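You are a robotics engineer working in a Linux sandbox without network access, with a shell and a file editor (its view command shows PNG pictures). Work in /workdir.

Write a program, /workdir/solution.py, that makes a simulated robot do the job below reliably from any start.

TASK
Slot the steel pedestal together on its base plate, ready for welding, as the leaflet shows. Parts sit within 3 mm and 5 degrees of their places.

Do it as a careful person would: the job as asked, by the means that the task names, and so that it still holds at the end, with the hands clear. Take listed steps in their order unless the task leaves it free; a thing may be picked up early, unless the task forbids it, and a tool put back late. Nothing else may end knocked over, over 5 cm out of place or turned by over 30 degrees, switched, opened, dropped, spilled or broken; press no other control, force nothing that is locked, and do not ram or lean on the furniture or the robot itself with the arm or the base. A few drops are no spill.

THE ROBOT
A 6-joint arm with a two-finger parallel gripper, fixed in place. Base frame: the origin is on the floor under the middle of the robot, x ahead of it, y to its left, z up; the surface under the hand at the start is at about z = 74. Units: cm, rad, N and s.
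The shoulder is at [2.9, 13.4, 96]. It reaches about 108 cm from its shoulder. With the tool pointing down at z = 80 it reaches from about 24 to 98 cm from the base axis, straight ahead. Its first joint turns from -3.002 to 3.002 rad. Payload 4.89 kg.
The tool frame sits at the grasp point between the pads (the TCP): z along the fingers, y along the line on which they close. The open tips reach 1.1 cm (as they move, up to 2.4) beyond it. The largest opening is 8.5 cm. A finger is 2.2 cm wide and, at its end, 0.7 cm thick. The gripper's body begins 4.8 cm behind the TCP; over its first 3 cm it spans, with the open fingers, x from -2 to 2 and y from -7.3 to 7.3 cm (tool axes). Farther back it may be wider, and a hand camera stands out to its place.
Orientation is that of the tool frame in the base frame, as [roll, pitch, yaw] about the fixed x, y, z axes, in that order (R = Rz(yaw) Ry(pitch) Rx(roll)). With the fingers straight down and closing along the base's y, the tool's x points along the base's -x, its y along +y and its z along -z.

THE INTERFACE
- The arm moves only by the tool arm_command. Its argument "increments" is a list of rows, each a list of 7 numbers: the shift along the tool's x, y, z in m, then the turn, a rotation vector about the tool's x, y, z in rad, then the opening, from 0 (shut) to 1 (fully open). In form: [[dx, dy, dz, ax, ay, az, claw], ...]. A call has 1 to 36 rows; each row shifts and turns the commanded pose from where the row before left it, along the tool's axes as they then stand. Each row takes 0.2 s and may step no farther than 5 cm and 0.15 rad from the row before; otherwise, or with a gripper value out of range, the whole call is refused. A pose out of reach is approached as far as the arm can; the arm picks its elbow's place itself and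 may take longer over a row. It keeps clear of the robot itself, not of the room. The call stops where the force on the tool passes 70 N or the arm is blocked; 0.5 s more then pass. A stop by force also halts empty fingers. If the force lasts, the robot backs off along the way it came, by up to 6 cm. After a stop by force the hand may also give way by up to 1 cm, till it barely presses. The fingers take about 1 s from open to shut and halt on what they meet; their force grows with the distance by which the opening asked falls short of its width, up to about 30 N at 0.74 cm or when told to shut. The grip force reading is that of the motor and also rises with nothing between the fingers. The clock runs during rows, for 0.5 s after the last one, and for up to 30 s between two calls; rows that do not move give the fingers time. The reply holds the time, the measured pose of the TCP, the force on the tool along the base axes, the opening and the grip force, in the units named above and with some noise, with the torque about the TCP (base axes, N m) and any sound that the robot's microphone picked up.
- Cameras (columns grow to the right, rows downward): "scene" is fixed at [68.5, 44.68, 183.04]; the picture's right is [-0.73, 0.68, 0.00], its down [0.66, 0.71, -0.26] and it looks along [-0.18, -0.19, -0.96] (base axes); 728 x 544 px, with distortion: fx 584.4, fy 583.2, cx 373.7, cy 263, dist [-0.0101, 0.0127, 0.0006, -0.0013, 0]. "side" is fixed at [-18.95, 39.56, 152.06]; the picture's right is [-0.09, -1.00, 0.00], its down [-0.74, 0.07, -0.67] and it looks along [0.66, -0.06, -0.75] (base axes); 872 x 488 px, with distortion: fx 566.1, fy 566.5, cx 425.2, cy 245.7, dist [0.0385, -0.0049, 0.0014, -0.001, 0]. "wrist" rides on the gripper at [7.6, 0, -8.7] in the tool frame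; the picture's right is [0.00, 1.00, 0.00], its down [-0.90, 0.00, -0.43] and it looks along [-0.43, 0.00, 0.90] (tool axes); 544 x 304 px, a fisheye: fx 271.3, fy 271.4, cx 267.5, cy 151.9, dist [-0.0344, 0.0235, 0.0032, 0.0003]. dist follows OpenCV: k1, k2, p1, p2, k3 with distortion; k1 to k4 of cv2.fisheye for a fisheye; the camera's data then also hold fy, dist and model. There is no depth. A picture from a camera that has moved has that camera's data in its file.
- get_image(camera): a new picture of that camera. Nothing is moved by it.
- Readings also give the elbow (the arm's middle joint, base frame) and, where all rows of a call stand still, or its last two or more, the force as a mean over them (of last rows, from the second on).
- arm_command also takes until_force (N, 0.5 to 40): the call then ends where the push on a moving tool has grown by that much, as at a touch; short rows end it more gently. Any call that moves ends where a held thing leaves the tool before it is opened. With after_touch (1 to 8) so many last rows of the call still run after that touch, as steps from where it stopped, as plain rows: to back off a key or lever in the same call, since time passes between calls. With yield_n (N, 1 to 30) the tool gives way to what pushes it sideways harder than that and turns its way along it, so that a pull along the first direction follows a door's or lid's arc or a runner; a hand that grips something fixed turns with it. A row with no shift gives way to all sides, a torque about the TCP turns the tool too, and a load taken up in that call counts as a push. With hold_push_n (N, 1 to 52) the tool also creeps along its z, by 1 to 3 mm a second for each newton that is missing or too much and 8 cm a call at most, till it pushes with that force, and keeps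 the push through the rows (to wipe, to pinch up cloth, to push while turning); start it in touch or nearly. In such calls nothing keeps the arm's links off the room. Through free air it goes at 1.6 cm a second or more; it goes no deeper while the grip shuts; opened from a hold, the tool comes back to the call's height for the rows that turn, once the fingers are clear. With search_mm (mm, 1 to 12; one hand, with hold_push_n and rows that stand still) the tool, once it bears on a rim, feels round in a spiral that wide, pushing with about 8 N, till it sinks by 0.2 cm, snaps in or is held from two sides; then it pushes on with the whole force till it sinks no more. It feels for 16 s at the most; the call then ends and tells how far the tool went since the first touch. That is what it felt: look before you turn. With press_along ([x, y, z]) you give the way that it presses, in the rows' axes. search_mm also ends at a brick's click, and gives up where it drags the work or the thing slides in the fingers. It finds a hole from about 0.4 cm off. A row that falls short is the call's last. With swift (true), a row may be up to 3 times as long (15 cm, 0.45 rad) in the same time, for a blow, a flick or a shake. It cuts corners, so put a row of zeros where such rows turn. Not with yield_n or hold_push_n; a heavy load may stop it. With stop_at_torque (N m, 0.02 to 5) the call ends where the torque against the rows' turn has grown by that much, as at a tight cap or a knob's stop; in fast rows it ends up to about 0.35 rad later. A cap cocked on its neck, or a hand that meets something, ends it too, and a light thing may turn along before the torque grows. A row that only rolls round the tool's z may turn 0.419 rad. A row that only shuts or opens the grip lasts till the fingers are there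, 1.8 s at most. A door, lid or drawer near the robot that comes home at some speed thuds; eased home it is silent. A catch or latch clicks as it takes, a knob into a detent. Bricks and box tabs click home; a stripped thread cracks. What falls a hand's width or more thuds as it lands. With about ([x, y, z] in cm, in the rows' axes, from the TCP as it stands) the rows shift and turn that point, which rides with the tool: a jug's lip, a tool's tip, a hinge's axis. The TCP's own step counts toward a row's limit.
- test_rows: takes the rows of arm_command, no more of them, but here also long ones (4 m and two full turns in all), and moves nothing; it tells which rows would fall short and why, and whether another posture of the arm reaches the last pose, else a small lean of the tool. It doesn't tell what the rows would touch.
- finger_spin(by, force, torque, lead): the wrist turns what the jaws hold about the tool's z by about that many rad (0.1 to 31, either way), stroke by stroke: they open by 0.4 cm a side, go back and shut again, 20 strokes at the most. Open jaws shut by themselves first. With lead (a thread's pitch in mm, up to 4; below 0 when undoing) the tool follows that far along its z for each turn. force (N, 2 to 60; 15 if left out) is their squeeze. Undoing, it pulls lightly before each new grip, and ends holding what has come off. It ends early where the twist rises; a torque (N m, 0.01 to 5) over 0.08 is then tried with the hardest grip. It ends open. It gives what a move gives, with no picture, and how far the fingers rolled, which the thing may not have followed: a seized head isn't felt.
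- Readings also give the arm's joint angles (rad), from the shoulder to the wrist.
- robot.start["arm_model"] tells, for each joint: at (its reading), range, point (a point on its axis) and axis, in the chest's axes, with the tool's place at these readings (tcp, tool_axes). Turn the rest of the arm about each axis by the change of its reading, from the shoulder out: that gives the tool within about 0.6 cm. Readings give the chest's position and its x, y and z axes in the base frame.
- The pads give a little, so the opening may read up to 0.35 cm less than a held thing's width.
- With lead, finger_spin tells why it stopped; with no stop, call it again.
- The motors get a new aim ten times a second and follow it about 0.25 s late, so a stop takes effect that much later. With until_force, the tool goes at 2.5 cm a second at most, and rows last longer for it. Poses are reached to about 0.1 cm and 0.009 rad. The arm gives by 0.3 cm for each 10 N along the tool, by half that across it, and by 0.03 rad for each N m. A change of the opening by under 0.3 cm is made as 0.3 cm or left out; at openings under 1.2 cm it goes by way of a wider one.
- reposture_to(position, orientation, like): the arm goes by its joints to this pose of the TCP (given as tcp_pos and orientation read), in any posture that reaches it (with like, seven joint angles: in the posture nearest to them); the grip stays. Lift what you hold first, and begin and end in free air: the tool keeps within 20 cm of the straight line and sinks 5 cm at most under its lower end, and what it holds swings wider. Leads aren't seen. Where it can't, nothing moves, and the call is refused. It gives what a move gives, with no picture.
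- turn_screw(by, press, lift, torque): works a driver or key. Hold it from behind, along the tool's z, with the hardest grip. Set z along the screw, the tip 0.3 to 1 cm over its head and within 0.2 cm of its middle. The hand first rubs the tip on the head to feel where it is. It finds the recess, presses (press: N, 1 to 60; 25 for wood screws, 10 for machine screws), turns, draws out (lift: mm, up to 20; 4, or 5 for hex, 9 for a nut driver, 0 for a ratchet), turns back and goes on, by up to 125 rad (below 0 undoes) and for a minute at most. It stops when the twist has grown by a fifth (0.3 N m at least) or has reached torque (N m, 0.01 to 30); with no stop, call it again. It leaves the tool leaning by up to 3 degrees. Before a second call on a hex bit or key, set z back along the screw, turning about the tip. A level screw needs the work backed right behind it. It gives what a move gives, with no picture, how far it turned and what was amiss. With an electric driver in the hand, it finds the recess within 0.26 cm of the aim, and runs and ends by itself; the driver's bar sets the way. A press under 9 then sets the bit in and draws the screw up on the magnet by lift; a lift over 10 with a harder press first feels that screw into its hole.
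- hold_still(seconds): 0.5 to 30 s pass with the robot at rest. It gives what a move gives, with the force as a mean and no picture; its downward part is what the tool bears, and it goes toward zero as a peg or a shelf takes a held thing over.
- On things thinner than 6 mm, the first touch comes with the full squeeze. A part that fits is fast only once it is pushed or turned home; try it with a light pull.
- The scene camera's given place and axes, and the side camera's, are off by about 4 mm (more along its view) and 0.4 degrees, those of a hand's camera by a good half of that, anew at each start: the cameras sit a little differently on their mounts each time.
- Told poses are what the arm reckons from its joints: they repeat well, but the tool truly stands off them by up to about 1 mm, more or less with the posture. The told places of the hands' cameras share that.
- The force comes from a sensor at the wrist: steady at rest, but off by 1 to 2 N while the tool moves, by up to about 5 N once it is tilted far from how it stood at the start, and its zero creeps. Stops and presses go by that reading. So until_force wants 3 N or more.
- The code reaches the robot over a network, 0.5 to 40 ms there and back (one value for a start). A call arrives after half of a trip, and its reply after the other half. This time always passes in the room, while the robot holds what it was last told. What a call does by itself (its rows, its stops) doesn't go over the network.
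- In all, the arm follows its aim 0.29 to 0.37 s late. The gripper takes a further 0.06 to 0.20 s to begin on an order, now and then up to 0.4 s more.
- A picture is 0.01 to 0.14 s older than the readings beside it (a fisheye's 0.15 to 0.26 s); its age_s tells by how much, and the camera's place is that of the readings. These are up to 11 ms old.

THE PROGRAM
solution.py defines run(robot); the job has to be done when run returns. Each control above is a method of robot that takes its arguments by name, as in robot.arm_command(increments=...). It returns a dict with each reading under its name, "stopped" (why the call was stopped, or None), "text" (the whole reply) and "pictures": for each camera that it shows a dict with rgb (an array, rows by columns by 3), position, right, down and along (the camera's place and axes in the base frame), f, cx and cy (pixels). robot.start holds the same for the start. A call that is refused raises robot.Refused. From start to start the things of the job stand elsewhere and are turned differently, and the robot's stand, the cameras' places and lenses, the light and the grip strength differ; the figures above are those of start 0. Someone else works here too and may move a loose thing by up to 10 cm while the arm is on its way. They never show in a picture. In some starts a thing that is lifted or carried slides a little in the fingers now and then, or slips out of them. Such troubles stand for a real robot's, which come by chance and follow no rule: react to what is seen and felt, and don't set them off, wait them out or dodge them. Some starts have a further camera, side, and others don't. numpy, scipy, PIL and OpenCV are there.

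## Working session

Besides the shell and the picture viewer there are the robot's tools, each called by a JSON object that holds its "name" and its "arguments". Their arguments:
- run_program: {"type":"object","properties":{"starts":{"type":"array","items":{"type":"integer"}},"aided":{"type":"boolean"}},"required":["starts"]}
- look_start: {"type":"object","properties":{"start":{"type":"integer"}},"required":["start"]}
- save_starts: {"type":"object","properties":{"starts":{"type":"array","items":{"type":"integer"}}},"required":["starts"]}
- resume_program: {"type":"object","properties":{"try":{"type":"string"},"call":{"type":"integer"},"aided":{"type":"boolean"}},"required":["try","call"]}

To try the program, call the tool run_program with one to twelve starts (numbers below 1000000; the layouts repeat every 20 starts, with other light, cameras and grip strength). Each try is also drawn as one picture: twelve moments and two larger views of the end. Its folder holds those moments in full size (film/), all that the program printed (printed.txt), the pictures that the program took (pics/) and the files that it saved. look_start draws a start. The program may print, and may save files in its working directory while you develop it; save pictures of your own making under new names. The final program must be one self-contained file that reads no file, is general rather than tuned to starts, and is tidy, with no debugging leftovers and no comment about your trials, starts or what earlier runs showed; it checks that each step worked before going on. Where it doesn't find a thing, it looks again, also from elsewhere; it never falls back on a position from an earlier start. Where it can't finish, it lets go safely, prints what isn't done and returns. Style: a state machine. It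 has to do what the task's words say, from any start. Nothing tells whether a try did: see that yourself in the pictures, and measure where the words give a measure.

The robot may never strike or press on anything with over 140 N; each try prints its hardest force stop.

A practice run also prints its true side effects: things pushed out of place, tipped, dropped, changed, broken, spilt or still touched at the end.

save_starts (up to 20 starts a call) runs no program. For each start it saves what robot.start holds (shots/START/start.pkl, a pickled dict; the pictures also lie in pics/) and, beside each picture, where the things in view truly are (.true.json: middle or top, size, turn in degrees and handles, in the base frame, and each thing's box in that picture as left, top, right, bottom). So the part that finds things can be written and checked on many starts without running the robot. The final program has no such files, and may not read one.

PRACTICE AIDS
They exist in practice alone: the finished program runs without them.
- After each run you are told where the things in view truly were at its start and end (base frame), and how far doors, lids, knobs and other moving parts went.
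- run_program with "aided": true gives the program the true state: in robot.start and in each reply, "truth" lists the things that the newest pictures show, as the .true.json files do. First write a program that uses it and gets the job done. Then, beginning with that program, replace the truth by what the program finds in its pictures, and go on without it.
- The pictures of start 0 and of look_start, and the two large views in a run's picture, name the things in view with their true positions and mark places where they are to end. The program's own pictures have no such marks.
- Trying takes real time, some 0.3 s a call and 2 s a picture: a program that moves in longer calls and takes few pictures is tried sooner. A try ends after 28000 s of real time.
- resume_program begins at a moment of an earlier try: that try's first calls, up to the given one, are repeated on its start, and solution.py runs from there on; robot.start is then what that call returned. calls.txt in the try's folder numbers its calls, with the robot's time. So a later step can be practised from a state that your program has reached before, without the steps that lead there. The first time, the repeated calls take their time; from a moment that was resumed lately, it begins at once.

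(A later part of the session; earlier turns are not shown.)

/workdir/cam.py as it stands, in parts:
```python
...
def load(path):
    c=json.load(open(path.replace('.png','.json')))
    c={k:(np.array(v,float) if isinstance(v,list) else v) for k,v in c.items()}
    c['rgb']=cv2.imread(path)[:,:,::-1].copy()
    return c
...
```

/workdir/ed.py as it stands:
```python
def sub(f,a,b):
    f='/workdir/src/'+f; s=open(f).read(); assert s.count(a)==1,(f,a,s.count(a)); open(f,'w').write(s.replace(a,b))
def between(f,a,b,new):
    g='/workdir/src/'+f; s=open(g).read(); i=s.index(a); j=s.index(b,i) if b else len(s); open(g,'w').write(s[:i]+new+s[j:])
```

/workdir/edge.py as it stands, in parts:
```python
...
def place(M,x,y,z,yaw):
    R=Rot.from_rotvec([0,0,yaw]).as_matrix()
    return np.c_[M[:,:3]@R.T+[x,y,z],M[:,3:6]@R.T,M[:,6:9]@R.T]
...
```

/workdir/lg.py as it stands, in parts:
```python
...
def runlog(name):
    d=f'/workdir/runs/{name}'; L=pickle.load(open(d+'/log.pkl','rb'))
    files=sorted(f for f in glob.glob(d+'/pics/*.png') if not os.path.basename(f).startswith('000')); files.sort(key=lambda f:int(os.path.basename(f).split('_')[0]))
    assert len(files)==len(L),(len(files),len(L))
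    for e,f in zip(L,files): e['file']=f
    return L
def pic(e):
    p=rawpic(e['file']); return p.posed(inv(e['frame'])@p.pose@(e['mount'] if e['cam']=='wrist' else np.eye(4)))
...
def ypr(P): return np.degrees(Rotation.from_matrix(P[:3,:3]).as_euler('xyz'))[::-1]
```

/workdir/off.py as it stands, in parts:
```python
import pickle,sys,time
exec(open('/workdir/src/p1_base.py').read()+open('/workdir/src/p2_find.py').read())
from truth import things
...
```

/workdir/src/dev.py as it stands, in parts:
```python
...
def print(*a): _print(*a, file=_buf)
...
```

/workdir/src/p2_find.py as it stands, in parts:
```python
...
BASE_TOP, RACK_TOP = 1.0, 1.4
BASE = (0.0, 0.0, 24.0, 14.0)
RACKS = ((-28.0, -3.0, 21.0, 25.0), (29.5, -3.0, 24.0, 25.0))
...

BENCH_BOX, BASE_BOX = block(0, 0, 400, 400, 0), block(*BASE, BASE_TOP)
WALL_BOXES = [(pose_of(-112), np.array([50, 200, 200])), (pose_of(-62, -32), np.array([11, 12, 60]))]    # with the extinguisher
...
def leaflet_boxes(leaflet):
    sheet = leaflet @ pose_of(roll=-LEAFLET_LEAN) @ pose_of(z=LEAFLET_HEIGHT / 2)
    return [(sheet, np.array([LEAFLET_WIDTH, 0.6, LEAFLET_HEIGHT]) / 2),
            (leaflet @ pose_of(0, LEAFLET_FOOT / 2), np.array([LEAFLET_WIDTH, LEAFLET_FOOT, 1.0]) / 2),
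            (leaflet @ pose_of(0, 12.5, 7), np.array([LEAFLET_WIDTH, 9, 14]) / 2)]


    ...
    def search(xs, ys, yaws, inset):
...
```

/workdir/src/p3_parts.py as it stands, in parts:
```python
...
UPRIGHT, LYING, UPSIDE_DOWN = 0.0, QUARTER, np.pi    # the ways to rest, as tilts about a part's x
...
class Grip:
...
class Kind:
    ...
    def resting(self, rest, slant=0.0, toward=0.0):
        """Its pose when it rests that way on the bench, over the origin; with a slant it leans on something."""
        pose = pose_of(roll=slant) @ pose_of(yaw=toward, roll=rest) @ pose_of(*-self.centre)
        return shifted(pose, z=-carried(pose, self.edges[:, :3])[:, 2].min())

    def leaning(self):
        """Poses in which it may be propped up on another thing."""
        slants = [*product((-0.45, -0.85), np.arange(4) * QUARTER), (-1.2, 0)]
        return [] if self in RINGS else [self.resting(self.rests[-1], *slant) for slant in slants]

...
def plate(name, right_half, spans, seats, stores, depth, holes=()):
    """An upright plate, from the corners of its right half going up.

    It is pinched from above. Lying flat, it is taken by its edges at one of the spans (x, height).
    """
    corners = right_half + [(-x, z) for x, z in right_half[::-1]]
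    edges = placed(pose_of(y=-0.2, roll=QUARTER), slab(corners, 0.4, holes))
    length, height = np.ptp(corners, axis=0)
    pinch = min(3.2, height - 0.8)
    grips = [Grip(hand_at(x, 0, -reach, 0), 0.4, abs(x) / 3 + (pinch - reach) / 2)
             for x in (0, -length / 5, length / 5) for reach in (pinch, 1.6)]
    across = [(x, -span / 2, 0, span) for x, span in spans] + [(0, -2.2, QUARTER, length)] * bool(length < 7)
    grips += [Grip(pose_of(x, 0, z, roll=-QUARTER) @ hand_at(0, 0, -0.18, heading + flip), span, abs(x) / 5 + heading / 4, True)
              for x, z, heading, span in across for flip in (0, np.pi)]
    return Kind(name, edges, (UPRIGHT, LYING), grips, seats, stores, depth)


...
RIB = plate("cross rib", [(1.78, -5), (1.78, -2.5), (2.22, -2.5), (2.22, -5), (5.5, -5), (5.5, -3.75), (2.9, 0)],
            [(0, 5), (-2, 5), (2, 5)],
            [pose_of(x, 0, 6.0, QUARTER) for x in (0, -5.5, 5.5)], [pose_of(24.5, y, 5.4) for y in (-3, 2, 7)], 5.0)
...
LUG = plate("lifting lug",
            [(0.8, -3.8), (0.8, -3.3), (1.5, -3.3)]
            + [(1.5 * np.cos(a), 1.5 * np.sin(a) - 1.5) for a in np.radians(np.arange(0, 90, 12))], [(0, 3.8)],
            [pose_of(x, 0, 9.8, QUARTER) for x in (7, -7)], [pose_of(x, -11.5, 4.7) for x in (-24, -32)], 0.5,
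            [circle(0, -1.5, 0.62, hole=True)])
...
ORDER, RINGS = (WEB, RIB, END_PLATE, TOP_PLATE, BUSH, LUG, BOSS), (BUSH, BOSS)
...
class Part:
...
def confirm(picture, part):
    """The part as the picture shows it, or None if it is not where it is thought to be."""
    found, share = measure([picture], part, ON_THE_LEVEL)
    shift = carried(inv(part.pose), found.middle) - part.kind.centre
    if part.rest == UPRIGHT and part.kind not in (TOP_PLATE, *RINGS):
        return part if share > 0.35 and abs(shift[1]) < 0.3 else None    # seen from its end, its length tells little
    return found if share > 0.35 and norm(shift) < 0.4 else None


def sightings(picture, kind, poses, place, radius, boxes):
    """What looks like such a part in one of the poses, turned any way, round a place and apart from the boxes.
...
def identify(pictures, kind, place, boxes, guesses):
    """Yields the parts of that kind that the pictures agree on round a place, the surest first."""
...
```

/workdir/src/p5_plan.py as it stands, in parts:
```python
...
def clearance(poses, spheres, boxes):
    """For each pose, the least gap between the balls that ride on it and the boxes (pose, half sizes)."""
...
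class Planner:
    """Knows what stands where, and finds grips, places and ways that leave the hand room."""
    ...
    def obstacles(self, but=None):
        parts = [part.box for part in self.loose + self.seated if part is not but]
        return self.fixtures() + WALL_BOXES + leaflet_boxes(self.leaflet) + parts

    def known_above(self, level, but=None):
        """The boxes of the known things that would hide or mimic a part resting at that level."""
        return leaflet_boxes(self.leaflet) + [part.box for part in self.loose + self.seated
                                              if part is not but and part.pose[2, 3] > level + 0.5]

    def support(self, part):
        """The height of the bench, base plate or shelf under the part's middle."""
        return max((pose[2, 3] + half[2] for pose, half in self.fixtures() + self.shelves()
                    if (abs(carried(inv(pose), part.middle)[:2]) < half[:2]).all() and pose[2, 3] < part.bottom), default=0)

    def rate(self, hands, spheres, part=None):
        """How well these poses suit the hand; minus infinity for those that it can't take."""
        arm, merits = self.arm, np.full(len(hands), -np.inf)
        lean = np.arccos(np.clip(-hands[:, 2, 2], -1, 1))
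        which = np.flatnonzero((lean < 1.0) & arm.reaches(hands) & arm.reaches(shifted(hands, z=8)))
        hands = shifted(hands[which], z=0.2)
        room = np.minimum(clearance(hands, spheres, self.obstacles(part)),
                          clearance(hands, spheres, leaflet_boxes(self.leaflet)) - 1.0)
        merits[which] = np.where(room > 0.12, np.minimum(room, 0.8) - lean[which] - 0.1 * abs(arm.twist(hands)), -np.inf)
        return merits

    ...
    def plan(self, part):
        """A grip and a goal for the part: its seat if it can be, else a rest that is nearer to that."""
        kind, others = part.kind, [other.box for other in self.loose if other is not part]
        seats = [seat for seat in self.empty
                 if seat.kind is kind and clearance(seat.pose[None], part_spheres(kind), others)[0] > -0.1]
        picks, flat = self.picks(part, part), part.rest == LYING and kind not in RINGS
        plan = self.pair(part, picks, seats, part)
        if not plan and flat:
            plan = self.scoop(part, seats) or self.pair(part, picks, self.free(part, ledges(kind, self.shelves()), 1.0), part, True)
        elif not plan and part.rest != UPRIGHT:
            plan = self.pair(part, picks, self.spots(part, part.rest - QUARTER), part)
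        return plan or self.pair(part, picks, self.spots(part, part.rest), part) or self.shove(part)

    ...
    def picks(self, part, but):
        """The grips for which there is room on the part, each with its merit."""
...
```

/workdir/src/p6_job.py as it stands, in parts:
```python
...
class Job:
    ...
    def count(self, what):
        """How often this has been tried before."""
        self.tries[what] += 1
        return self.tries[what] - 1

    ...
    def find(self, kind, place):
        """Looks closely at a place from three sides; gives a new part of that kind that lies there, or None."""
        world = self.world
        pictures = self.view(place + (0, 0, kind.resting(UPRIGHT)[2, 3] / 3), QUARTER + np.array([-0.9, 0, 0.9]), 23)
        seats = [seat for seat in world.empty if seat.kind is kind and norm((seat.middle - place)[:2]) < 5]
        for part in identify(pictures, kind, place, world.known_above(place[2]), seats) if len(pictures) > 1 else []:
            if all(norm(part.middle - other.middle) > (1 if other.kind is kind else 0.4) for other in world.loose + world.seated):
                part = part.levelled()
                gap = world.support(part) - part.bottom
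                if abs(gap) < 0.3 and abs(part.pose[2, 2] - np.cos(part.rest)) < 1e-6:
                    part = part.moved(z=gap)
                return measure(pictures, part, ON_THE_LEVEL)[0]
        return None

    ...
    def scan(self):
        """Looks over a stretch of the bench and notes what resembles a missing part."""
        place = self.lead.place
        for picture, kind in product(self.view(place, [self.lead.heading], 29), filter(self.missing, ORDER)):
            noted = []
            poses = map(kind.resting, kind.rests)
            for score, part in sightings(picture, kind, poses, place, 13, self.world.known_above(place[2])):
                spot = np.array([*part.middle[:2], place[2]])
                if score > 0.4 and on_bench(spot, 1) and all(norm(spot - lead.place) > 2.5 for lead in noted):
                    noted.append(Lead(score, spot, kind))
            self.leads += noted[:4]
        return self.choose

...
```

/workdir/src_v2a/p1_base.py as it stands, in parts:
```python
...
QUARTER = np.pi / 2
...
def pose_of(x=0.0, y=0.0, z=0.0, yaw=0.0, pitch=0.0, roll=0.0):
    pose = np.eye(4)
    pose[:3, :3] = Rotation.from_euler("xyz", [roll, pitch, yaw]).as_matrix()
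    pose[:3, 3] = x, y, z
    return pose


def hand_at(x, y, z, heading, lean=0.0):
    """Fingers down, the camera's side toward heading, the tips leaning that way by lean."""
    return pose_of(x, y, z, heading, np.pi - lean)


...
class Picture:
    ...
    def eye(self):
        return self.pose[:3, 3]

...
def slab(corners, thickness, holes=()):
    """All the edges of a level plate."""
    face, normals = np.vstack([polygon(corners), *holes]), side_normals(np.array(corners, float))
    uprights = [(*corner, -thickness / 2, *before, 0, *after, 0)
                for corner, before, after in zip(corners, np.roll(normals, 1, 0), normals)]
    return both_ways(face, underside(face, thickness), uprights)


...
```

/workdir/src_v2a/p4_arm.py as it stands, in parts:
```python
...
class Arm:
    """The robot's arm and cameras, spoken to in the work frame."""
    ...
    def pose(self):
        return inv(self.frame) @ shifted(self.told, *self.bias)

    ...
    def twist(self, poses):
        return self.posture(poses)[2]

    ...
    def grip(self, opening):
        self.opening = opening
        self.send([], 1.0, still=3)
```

```bash
cd /workdir && cp -r src src_v2b && cat > e1.py <<'E'
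from ed import *
sub('p3_parts.py','(-1.2, 0)]','(-1.2, 0), (-QUARTER, QUARTER)]')
sub('p3_parts.py','"""Poses in which it may be propped up on another thing."""','"""Poses in which it may be propped up on another thing, or stand on its end."""')
sub('p3_parts.py','''    across = [(x, -span''','''    grips += [Grip(hand_at(0, 0, -height / 2, 0, lean) @ pose_of(z=0.8), 0.4, 2.0) for lean in (-0.85, 0.85)]
    across = [(x, -span''')
sub('p3_parts.py','It is pinched from above. Lying flat,','It is pinched from above or aslant. Lying flat,')
sub('p3_parts.py','''        return part if share > 0.35 and''','''        return part if share > 0.45 and''')
sub('p3_parts.py','''    return found if share > 0.35 and''','''    return found if share > 0.45 and''')
sub('p5_plan.py','''        """The boxes of the known things that would hide or mimic a part resting at that level."""
        return leaflet_boxes(self.leaflet) + [part.box for part in self.loose + self.seated
                                              if part is not but and part.pose[2, 3] > level + 0.5]
''','''        return leaflet_boxes(self.leaflet) + [part.box for part in self.loose + self.seated
                                              if part is not but and part.middle[2] > level + 0.2]

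    def clutter(self, level):
        """The boxes of the known things that would hide or mimic a part resting at that level."""
        racks = [box for rack in RACKS for box in rim_boxes(np.eye(4), *rack, RACK_TOP)]
        return self.known_above(level) + racks + rim_boxes(self.base, *BASE, BASE_TOP)
''')
sub('p2_find.py','''BENCH_BOX, BASE_BOX =''','''def rim_boxes(frame, x, y, length, width, top):
    """Thin boxes along the four sides of a slab."""
    half, middle = np.array([length, width, top]) / 2, frame @ pose_of(x, y, top / 2)
    return [(middle @ pose_of(*side * axis * half), half * (1 - axis) + 0.15) for axis in np.eye(3)[:2] for side in (-1, 1)]


BENCH_BOX, BASE_BOX =''')
sub('p6_job.py','identify(pictures, kind, place, world.known_above(place[2]), seats)','identify(pictures, kind, place, world.clutter(place[2]), seats)')
sub('p6_job.py','self.world.known_above(place[2])):','self.world.clutter(place[2])):')
sub('p5_plan.py','''        room = np.minimum(clearance(hands, spheres, self.obstacles(part)),
                          clearance(hands, spheres, leaflet_boxes(self.leaflet)) - 1.0)
        merits[which] = np.where(room > 0.12, np.minimum(room, 0.8) - lean[which] - 0.1 * abs(arm.twist(hands)), -np.inf)
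''','''        room = clearance(hands, spheres, self.obstacles(part))
        ease = np.minimum(room, 2 * clearance(hands, spheres, leaflet_boxes(self.leaflet)) - 2.8).clip(max=0.8)
        merits[which] = np.where(room > 0.12, ease - lean[which] - 0.1 * abs(arm.twist(hands)), -np.inf)
''')
sub('p5_plan.py','''        picks, flat = self.picks(part, part), part.rest == LYING and kind not in RINGS
''','''        picks, flat = self.picks(part, part), kind not in RINGS and part.rest == LYING and abs(part.pose[2, 1]) > 0.3
''')
E
python3 e1.py && cat > off2.py <<'E'
exec(open('lg.py').read())
class R:
    start=dict(tcp_pos=[50,20,100],orientation=[3.14,0,3.14],width=8.5,pictures={})
def world(run,n):
    s=[s for s in pickle.load(open(f'runs/{run}/snaps.pkl','rb')) if s['n']<=n][-1]
    A=Arm(R); A.frame=np.array(s['frame']); A.can_visit=lambda *a:True
    W=Planner(A); pl=lambda ps:[Part(ORDER[k],np.array(p)) for k,p in ps]
    W.leaflet,W.base=np.array(s['leaflet']),np.array(s['base']); W.loose,W.empty,W.seated=pl(s['loose']),pl(s['empty']),pl(s['seated'])
    return W
def show(plan,part): return plan and (plan.means,'lean',np.degrees(np.arccos(-(part.pose@plan.grip.hand)[2,2])).round(),plan.grip.width,plan.goal.middle,ypr(plan.goal.pose))
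E
cat > q12.py <<'E'
exec(open('off2.py').read())
import time
L={e['n']:e for e in runlog('018_start13')}; W=world('018_start13',519)
for n,pl in ((485,(-20,5,.7)),(487,(-20,-13,.7)),(519,(2,-13,.7)),(545,(-40,5,.7)),(497,(0,0,6.2))):
    print(n,[(round(float(s),2),p.middle[:2].round()) for s,p in sightings(pic(L[n]),LUG,map(LUG.resting,LUG.rests),np.array(pl),13,W.clutter(pl[2]))[:5]])
p=Part(LUG,pose_of(0,-21,0,.7)@LUG.resting(LYING,-QUARTER,QUARTER)); print(p.middle,p.rest); W.loose.append(p); print(show(W.plan(p),p))
L={e['n']:e for e in runlog('018_start8')}; W=world('018_start8',480)
pl=np.array((0,0,3.5)); print([(round(float(s),2),p.middle[:2].round()) for s,p in sightings(pic(L[490]),RIB,map(RIB.resting,RIB.rests),pl,13,W.clutter(pl[2]))[:5]])
p=next(identify([pic(L[n]) for n in (478,480,482)],RIB,pl,W.clutter(3.5),[]),None); print(p.middle,ypr(p.pose)); W.loose.append(p); print(show(W.plan(p),p))
W=world('018_start6',576); p=W.loose[0]; print(p.middle,show(W.plan(p),p))
E
python3 q12.py
```

```text
485 [(0.4, array([-10.,  10.])), (0.38, array([-10.,   5.])), (0.38, array([-10.,  12.])), (0.36, array([-33.,  11.])), (0.35, array([-29.,  10.]))]
487 [(0.45, array([-12.,  -7.])), (0.43, array([-12.,  -5.])), (0.34, array([-33.,  -7.])), (0.33, array([-32.,  -6.])), (0.3, array([-10.,  -5.]))]
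519 [(0.43, array([12., -8.])), (0.39, array([12., -6.])), (0.37, array([-8., -7.])), (0.36, array([  0., -22.])), (0.33, array([-8., -5.]))]
545 [(0.34, array([-50.,  10.])), (0.33, array([-30.,  11.])), (0.32, array([-30.,  12.])), (0.32, array([-30.,  13.])), (0.3, array([-50.,  12.]))]
497 [(0.76, array([ 0., -5.])), (0.74, array([-4., -6.])), (0.67, array([ 4., -6.])), (0.49, array([10.,  6.])), (0.38, array([6., 6.]))]
[  0.  -21.    1.5] 1.5707963267948966
('grasp', 'lean', np.float64(41.0), 0.4, array([-7.   , -0.   ,  7.896]), array([90.,  0.,  0.]))
[(0.52, array([ 1., -0.])), (0.51, array([ 5., -3.])), (0.48, array([ 1., -2.])), (0.48, array([ 1., -4.])), (0.35, array([3., 1.]))]
[0.907 0.026 5.988] [93.583 -0.154 -6.976]
('grasp', 'lean', np.float64(7.0), 0.4, array([ 0. , -0. ,  3.5]), array([90.,  0.,  0.]))
[-2.154 13.97   1.25 ] ('grasp', 'lean', np.float64(45.0), 2.0, array([24.5 ,  4.5 ,  2.37]), array([-90.,  40.,  90.]))
```

```bash
cd /workdir && sed -n 296,346p runs/018_start5/full.txt | grep -v "pic wrist" | cut -c1-200; grep -n "^30[0-9]\|^31[0-9]" runs/018_start5/calls.txt | head -5
```

```text
     find ('end plate', [0.0, -14.0, 0.0], 'end plate [0.09, -11.23, 0.2] ypr [-179.9, -0.0, 90.0]', 'TRUE-exp [-0.04, 0.13, -0.03] at [0.05, -11.11, 0.17] yaw 135.0 tilt 90')
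     plan ('end plate [0.09, -11.23, 0.2] ypr [-179.9, -0.0, 90.0]', ('', 'pick', '[0.1, -10.5, 1.9] lean 0 twist -25', 'w', np.float64(5.8), 'tips', [0.0, -0.18, -2.2], 'to', 'end plate [24.4, -9.65,
== approach end plate call 405 t=679.2 w=8.51
     fit_edges ([0.001, 0.027, -0.0, 0.001, -0.0, -0.0], 1.0)
== grasp end plate call 407 t=683.6 w=6.81
   [413] t=693.2 5 at [0.11, -10.5, 1.66] F [0.8, 0.1, 1.5] M [0.02, 0.15, 0.02] w 6.85 | r 14: F
   [416] t=697.5  at [0.08, -10.53, 3.98] F [1.0, 1.1, -1.2] M [-0.13, 0.13, -0.01] w 4.22 | r 4: the held thing left the tool
trouble: stopped in row 4: the held thing left the tool; the commanded pose is now the measured one
== recover end plate call 416 t=697.5 w=4.22
== examine  call 418 t=700.8 w=5.11 lead 1.00 [0.1, -10.5, 0.7]
     find ('end plate', [0.1, -10.5, 0.7], 'end plate [0.08, -11.21, 0.2] ypr [-179.8, 0.0, 90.0]', 'TRUE-exp [-0.11, 0.04, -0.03] at [-0.02, -11.18, 0.17] yaw 135.0 tilt 90')
     plan ('end plate [0.08, -11.21, 0.2] ypr [-179.8, 0.0, 90.0]', ('', 'pick', '[0.1, -10.5, 1.9] lean 0 twist -25', 'w', np.float64(5.8), 'tips', [0.0, -0.18, -2.2], 'to', 'end plate [24.4, -9.65, 
== approach end plate call 426 t=709.1 w=8.51
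     fit_edges ([-0.021, -0.015, -0.0, 0.001, -0.0, -0.0], 1.0)
== grasp end plate call 428 t=713.6 w=6.81
   [434] t=723.3 5 at [0.02, -10.45, 1.68] F [0.6, 0.7, 1.1] M [-0.06, 0.11, 0.02] w 6.81 | r 14: F
== carry end plate call 437 t=727.4 w=5.81
   [438] t=728.7  at [7.13, -9.97, 6.94] F [0.5, 0.3, -0.1] M [-0.02, 0.06, 0.0] w 2.29 | r 4: the held thing left the tool
trouble: stopped in row 4: the held thing left the tool; the commanded pose is now the measured one
== recover end plate call 438 t=728.7 w=2.29
== examine  call 440 t=732.2 w=3.26 lead 1.00 [7.1, -10.0, 0.7]
     find ('end plate', [7.1, -10.0, 0.7], None, 'TRUE-exp [-6.23, -1.42, 2.42] at [0.9, -11.39, 0.17] yaw 139.0 tilt 90')
== examine  call 446 t=740.5 w=8.47 lead 1.00 [0.1, -11.2, -0.0]
     find ('end plate', [0.1, -11.2, -0.0], 'end plate [1.01, -11.46, 0.2] ypr [-176.3, 0.0, 90.0]', 'TRUE-exp [-0.11, 0.07, -0.03] at [0.9, -11.39, 0.17] yaw 139.0 tilt 90')
     plan ('end plate [1.01, -11.46, 0.2] ypr [-176.3, 0.0, 90.0]', ('', 'pick', '[1.0, -10.7, 1.9] lean 0 twist -30', 'w', np.float64(5.8), 'tips', [0.0, -0.18, -2.2], 'to', 'end plate [24.4, -9.65, 
== approach end plate call 454 t=752.5 w=8.47
     fit_edges ([0.002, 0.016, -0.0, 0.0, 0.0, -0.0], 1.0)
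== grasp end plate call 456 t=757.0 w=6.81
   [462] t=767.1 5 at [0.96, -10.77, 1.66] F [1.0, 0.4, 0.2] M [-0.03, 0.14, 0.01] w 6.81 | r 14: F
== carry end plate call 465 t=771.2 w=5.81
== set_down end plate call 466 t=774.5 w=5.81
   [467] t=779.8 4 at [24.38, -9.03, 4.87] F [0.9, 0.1, 0.2] M [0.04, 0.11, 0.02] w 5.81 | r 24: F
== release end plate call 467 t=779.8 w=5.81
   [468] t=781.2  at [24.38, -9.03, 4.87] F [1.3, -0.3, -0.1] M [0.06, 0.17, 0.02] w 6.77 | None
   [469] t=782.7  at [24.38, -9.05, 8.83] F [1.5, 0.0, -1.1] M [0.02, 0.19, -0.01] w 6.77 | None
== examine  call 469 t=782.7 w=6.77 lead 1.00 [24.4, -9.6, 2.9]
300:300 499.1 s arm_command
301:301 500.1 s arm_command
302:302 506.5 s arm_command
303:303 507.9 s arm_command
304:304 509.4 s arm_command
```

```bash
cd /workdir && cat > q13.py <<'E'
import re,glob,collections
C=collections.defaultdict(list)
for f in sorted(glob.glob('runs/01[3-9]_*/full.txt')+glob.glob('runs/0[2-9]?_*/full.txt')):
    L=open(f).read().split('\n'); cur=None
    for i,l in enumerate(L):
        m=re.search(r"plan \('(\w+ \w+) .*'w', (?:np.float64\()?([\d.]+)",l)
        if m: cur=(m[1],m[2]); inj=False
        if 'injected' in l: inj=True
        if cur and l.startswith('== release'): C[cur].append('ok'); cur=None
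        if cur and l.startswith('trouble') and not inj: C[cur].append(f[5:-9]+':'+str(i)+l[8:40]); cur=None
for k,v in sorted(C.items()): print(k,v.count('ok'),[x.replace('stopped in row','r').replace('the held thi','') for x in v if x!='ok'])
E
python3 q13.py; sed -n 553,560p runs/018_start5/full.txt | cut -c1-200
```

```text
('corner boss', '2.0') 53 ['013_start11:417 r 16: ', '013_start11:448 r 23: ', '013_start4:325 r 6: n', '013_start4:359 r 20: ', '018_start5:959 r 8: n']
('cross rib', '0.4') 79 []
('cross rib', '5') 10 []
('end plate', '0.4') 27 ['013_start11:231 r 6: n', '013_start2:222 r 12: ', '013_start2:283 the grip missed', '013_start2:315 the grip missed', '013_start2:350 the grip missed', '013_start2:382 the grip missed', '013_start2:414 the grip missed', '013_start2:446 the grip missed']
('end plate', '5') 2 []
('end plate', '5.8') 3 ['013_start2:250 r 4: n', '018_start5:303 r 4: n', '018_start5:318 r 4: n']
('end plate', '5.9') 9 []
('lifting lug', '0.4') 21 []
('lifting lug', '3.0') 1 []
('lifting lug', '3.8') 2 []
('long web', '0.4') 43 ['016_start0:148 r 11: the arm was ', '016_start0:159 r 10: the arm was ', '016_start0:170 r 10: the arm was ', '016_start0:181 r 10: the arm was ', '016_start0:192 r 10: the arm was ', '016_start0:203 r 10: the arm was ', '016_start0:214 r 10: the arm was ', '016_start0:230 r 11: the arm was ', '016_start0:241 r 11: the arm was ', '016_start0:252 r 10: the arm was ', '016_start0:263 r 11: the arm was ', '016_start0:274 r 10: the arm was ', '016_start0:285 r 10: the arm was ', '016_start5:129 r 11: the arm was ', '016_start5:140 r 10: the arm was ', '016_start5:151 r 10: the arm was ', '016_start5:162 r 10: the arm was ', '016_start5:173 r 10: the arm was ', '016_start5:184 r 10: the arm was ', '016_start5:200 r 11: the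 arm was ', '016_start5:211 r 10: the arm was ', '016_start5:222 r 10: the arm was ', '016_start5:238 r 11: the arm was ', '016_start5:249 r 11: the arm was ', '016_start5:260 r 10: the arm was ', '016_start5:271 r 10: the arm was ']
('long web', '5') 25 []
('top plate', '5.6') 12 ['013_start108:219 r 10: ', '018_start5:558 r 4: n']
('wide bush', '2.5') 26 []
== approach top plate call 737 t=1223.4 w=1.29
   [739] pic wrist tcp [31.23, -10.94, 8.23] TRUE-exp [-0.04, -0.01, -0.08] at [29.46, -11.01, 2.57] yaw -45.0 tilt 0
     fit_edges ([0.006, -0.016, -0.0, -0.0, -0.0, 0.0], 1.0)
== grasp top plate call 739 t=1228.2 w=7.07
   [742] t=1232.9 5 at [31.2, -11.02, 3.78] F [1.3, -0.3, 0.6] M [0.05, 0.17, 0.03] w 7.07 | None
   [744] t=1235.8  at [31.17, -11.01, 5.81] F [1.2, -0.7, -1.2] M [0.12, 0.18, 0.01] w 3.77 | r 4: the held thing left the tool
trouble: stopped in row 4: the held thing left the tool; the commanded pose is now the measured one
== recover top plate call 744 t=1235.8 w=3.77
```

```bash
cd /workdir && cat > e1.py <<'E'
from ed import *
sub('p3_parts.py','[(0, -2.2, QUARTER, length)]','[(0, edges[:, 2].mean(), QUARTER, length)]')
sub('p6_job.py','if score > 0.4 and on_bench','if score > 0.33 and on_bench')
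E
python3 e1.py && timeout 550 python3 t6.py | tail -25 | cut -c1-200; echo '_J["patience"]=60' > x_pat.py; ./build.sh dev x_pat.py
```

```text
0 long web grasp tips[ 0.   0.  -3.2] w0.4 pick [-28.    2.    5.6] h180 lean0 tw-78 -> [0.  2.  3.3] [0.  2.  5.2] h180 lean0 tw-106 | n15 z19 leaf17.8 ext53.0 | n12 z10 leaf12.5 ext51.3 0.2s
0 long web grasp tips[ 0.   0.  -3.2] w0.4 pick [-28.    7.    5.6] h180 lean0 tw-79 -> [ 0.  -2.   3.3] [ 0.  -2.   5.2] h180 lean0 tw-107 | n14 z16 leaf12.9 ext57.5 | n13 z10 leaf14.3 ext55.9 0.2s
0 cross rib grasp tips[ 0.   0.  -3.2] w0.4 pick [24.5 -3.   4.6] h-0 lean0 tw49 -> [ 5.5 -0.   3.5] [ 5.5 -0.   5.2] h90 lean0 tw-22 | n29 z16 leaf21.5 ext49.0 | n16 z13 leaf20.6 ext47.5 0.2s
0 cross rib grasp tips[ 0.   0.  -3.2] w0.4 pick [24.5  2.   4.6] h-0 lean0 tw52 -> [ 0.  -0.   3.5] [-0.  -0.   5.2] h90 lean0 tw-17 | n17 z16 leaf20.9 ext53.4 | n17 z13 leaf19.3 ext52.4 0.1s
0 cross rib grasp tips[ 0.   0.  -3.2] w0.4 pick [24.5  7.   4.6] h-0 lean0 tw55 -> [-5.5 -0.   3.5] [-5.5 -0.   5.2] h90 lean0 tw-11 | n17 z16 leaf16.7 ext57.8 | n22 z13 leaf5.6 ext60.6 0.2s
0 end plate grasp tips[ 0.   0.  -3.2] w0.4 pick [-23.   -5.    5.6] h180 lean0 tw-81 -> [-7.8  0.   3. ] [-7.8 -0.   5.2] h90 lean0 tw-8 | n16 z16 leaf18.9 ext45.8 | n16 z13 leaf17.5 ext45.2 0.1s
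0 end plate grasp tips[ 0.   0.  -3.2] w0.4 pick [-33.   -5.    5.6] h180 lean0 tw-71 -> [7.8 0.  3. ] [ 7.8 -0.   5.2] h90 lean0 tw-25 | n16 z16 leaf18.3 ext49.4 | n21 z13 leaf21.2 ext47.6 0.2s
0 top plate grasp tips[ 1.7   0.   -1.05] w5.6 pick [ 31.2 -11.    3.8] h-0 lean0 tw38 -> [0.  0.  6.2] [1.7 0.  7.4] h-0 lean0 tw72 | n17 z16 leaf21.8 ext46.5 | n17 z11 leaf18.4 ext44.2 0.1s
0 wide bush grasp tips[ 0.    0.   -1.35] w2.5 pick [  2.8 -10.4   3.5] h70 lean0 tw-4 -> [2.8 0.  6.8] [2.8 0.  9.1] h70 lean0 tw0 | n14 z16 leaf19.4 ext45.8 | n7 z13 leaf19.9 ext45.0 0.1s
0 wide bush grasp tips[ 0.    0.   -1.35] w2.5 pick [49.7  8.1  3.5] h40 lean0 tw0 -> [-2.8  0.   6.8] [-2.8 -0.   9.1] h80 lean0 tw-4 | n20 z16 leaf18.4 ext71.8 | n25 z13 leaf5.9 ext70.3 0.1s
0 lifting lug grasp tips[ 0.    0.   -2.99] w0.4 pick [-24.  -11.5   4.1] h180 lean0 tw-79 -> [-7.   0.   7.9] [-7.  -0.   9.2] h90 lean0 tw-9 | n18 z17 leaf20.4 ext45.5 | n16 z13 leaf17.4 ext44.9 0.1
0 lifting lug grasp tips[ 0.    0.   -2.99] w0.4 pick [-32.  -11.5   4.1] h180 lean0 tw-70 -> [7.  0.  7.9] [ 7.  -0.   9.2] h90 lean0 tw-24 | n16 z17 leaf19.7 ext45.8 | n21 z13 leaf20.7 ext45.4 0.2s
0 corner boss grasp tips[ 0.    0.   -1.35] w2.0 pick [39.7 -3.5  4. ] h40 lean0 tw-2 -> [10.3  5.2  1.4] [10.3  5.2  3.6] h60 lean0 tw5 | n15 z17 leaf23.2 ext56.8 | n12 z8 leaf14.8 ext54.9 1.3s
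0 corner boss grasp tips[ 0.    0.   -1.35] w2.0 pick [46.5  3.5  3.5] h40 lean0 tw-1 -> [-10.3  -5.2   1.4] [-10.3  -5.2   3.6] h60 lean0 tw24 | n18 z16 leaf16.5 ext66.3 | n24 z8 leaf19.1 ext64.7 1.9
0 corner boss grasp tips[ 0.    0.   -1.35] w2.0 pick [32.8 23.9  3.5] h60 lean0 tw-3 -> [-10.3   5.2   1.4] [-10.3   5.2   3.6] h120 lean0 tw-35 | n23 z16 leaf4.5 ext76.2 | n19 z8 leaf4.0 ext74.8 0.1
0 corner boss grasp tips[ 0.    0.   -1.35] w2.0 pick [ 25.8 -18.7   3.5] h40 lean0 tw-6 -> [10.3 -5.2  1.4] [10.3 -5.2  3.6] h120 lean0 tw-60 | n20 z16 leaf12.3 ext51.2 | n13 z8 leaf24.0 ext39.5 0.1s
1 corner boss grasp tips[-0.08  0.21 -1.13] w2.0 pick [14.6 20.1  3.7] h110 lean11 tw-41 -> [-10.3  -5.2   1.4] [-10.4  -5.4   3.8] h70 lean11 tw21 | n14 z16 leaf2.7 ext65.0 | n26 z10 leaf2.3 ext64.6 
4 corner boss grasp tips[ 0.11  0.2  -1.13] w2.0 pick [36.5 22.   3.7] h60 lean11 tw2 -> [10.3 -5.2  1.4] [10.4 -5.4  3.8] h110 lean11 tw-40 | n16 z16 leaf7.9 ext75.9 | n14 z8 leaf11.7 ext75.6 0.1s
9 wide bush grasp tips[ 0.18  0.32 -0.88] w2.5 pick [26.2 22.3  3.8] h60 lean23 tw4 -> [-2.8  0.   6.8] [-2.8 -0.5  9.4] h80 lean23 tw-1 | n14 z15 leaf1.5 ext75.2 | n29 z14 leaf3.7 ext76.1 0.2s
18 corner boss grasp tips[ 0.06  0.36 -0.88] w2.0 pick [37.7 17.3  3.8] h80 lean23 tw-24 -> [10.3 -5.2  1.4] [10.4 -5.8  3.9] h100 lean23 tw-37 | n16 z15 leaf4.2 ext74.9 | n13 z8 leaf4.3 ext75.7 1.4s
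19 wide bush grasp tips[-0.27 -0.16 -1.  ] w2.5 pick [27.6 21.3  3.8] h30 lean17 tw28 -> [2.8 0.  6.8] [3.  0.3 9.4] h50 lean17 tw21 | n17 z16 leaf2.3 ext78.0 | n20 z13 leaf2.9 ext75.4 0.1s
1614 solution.py
```

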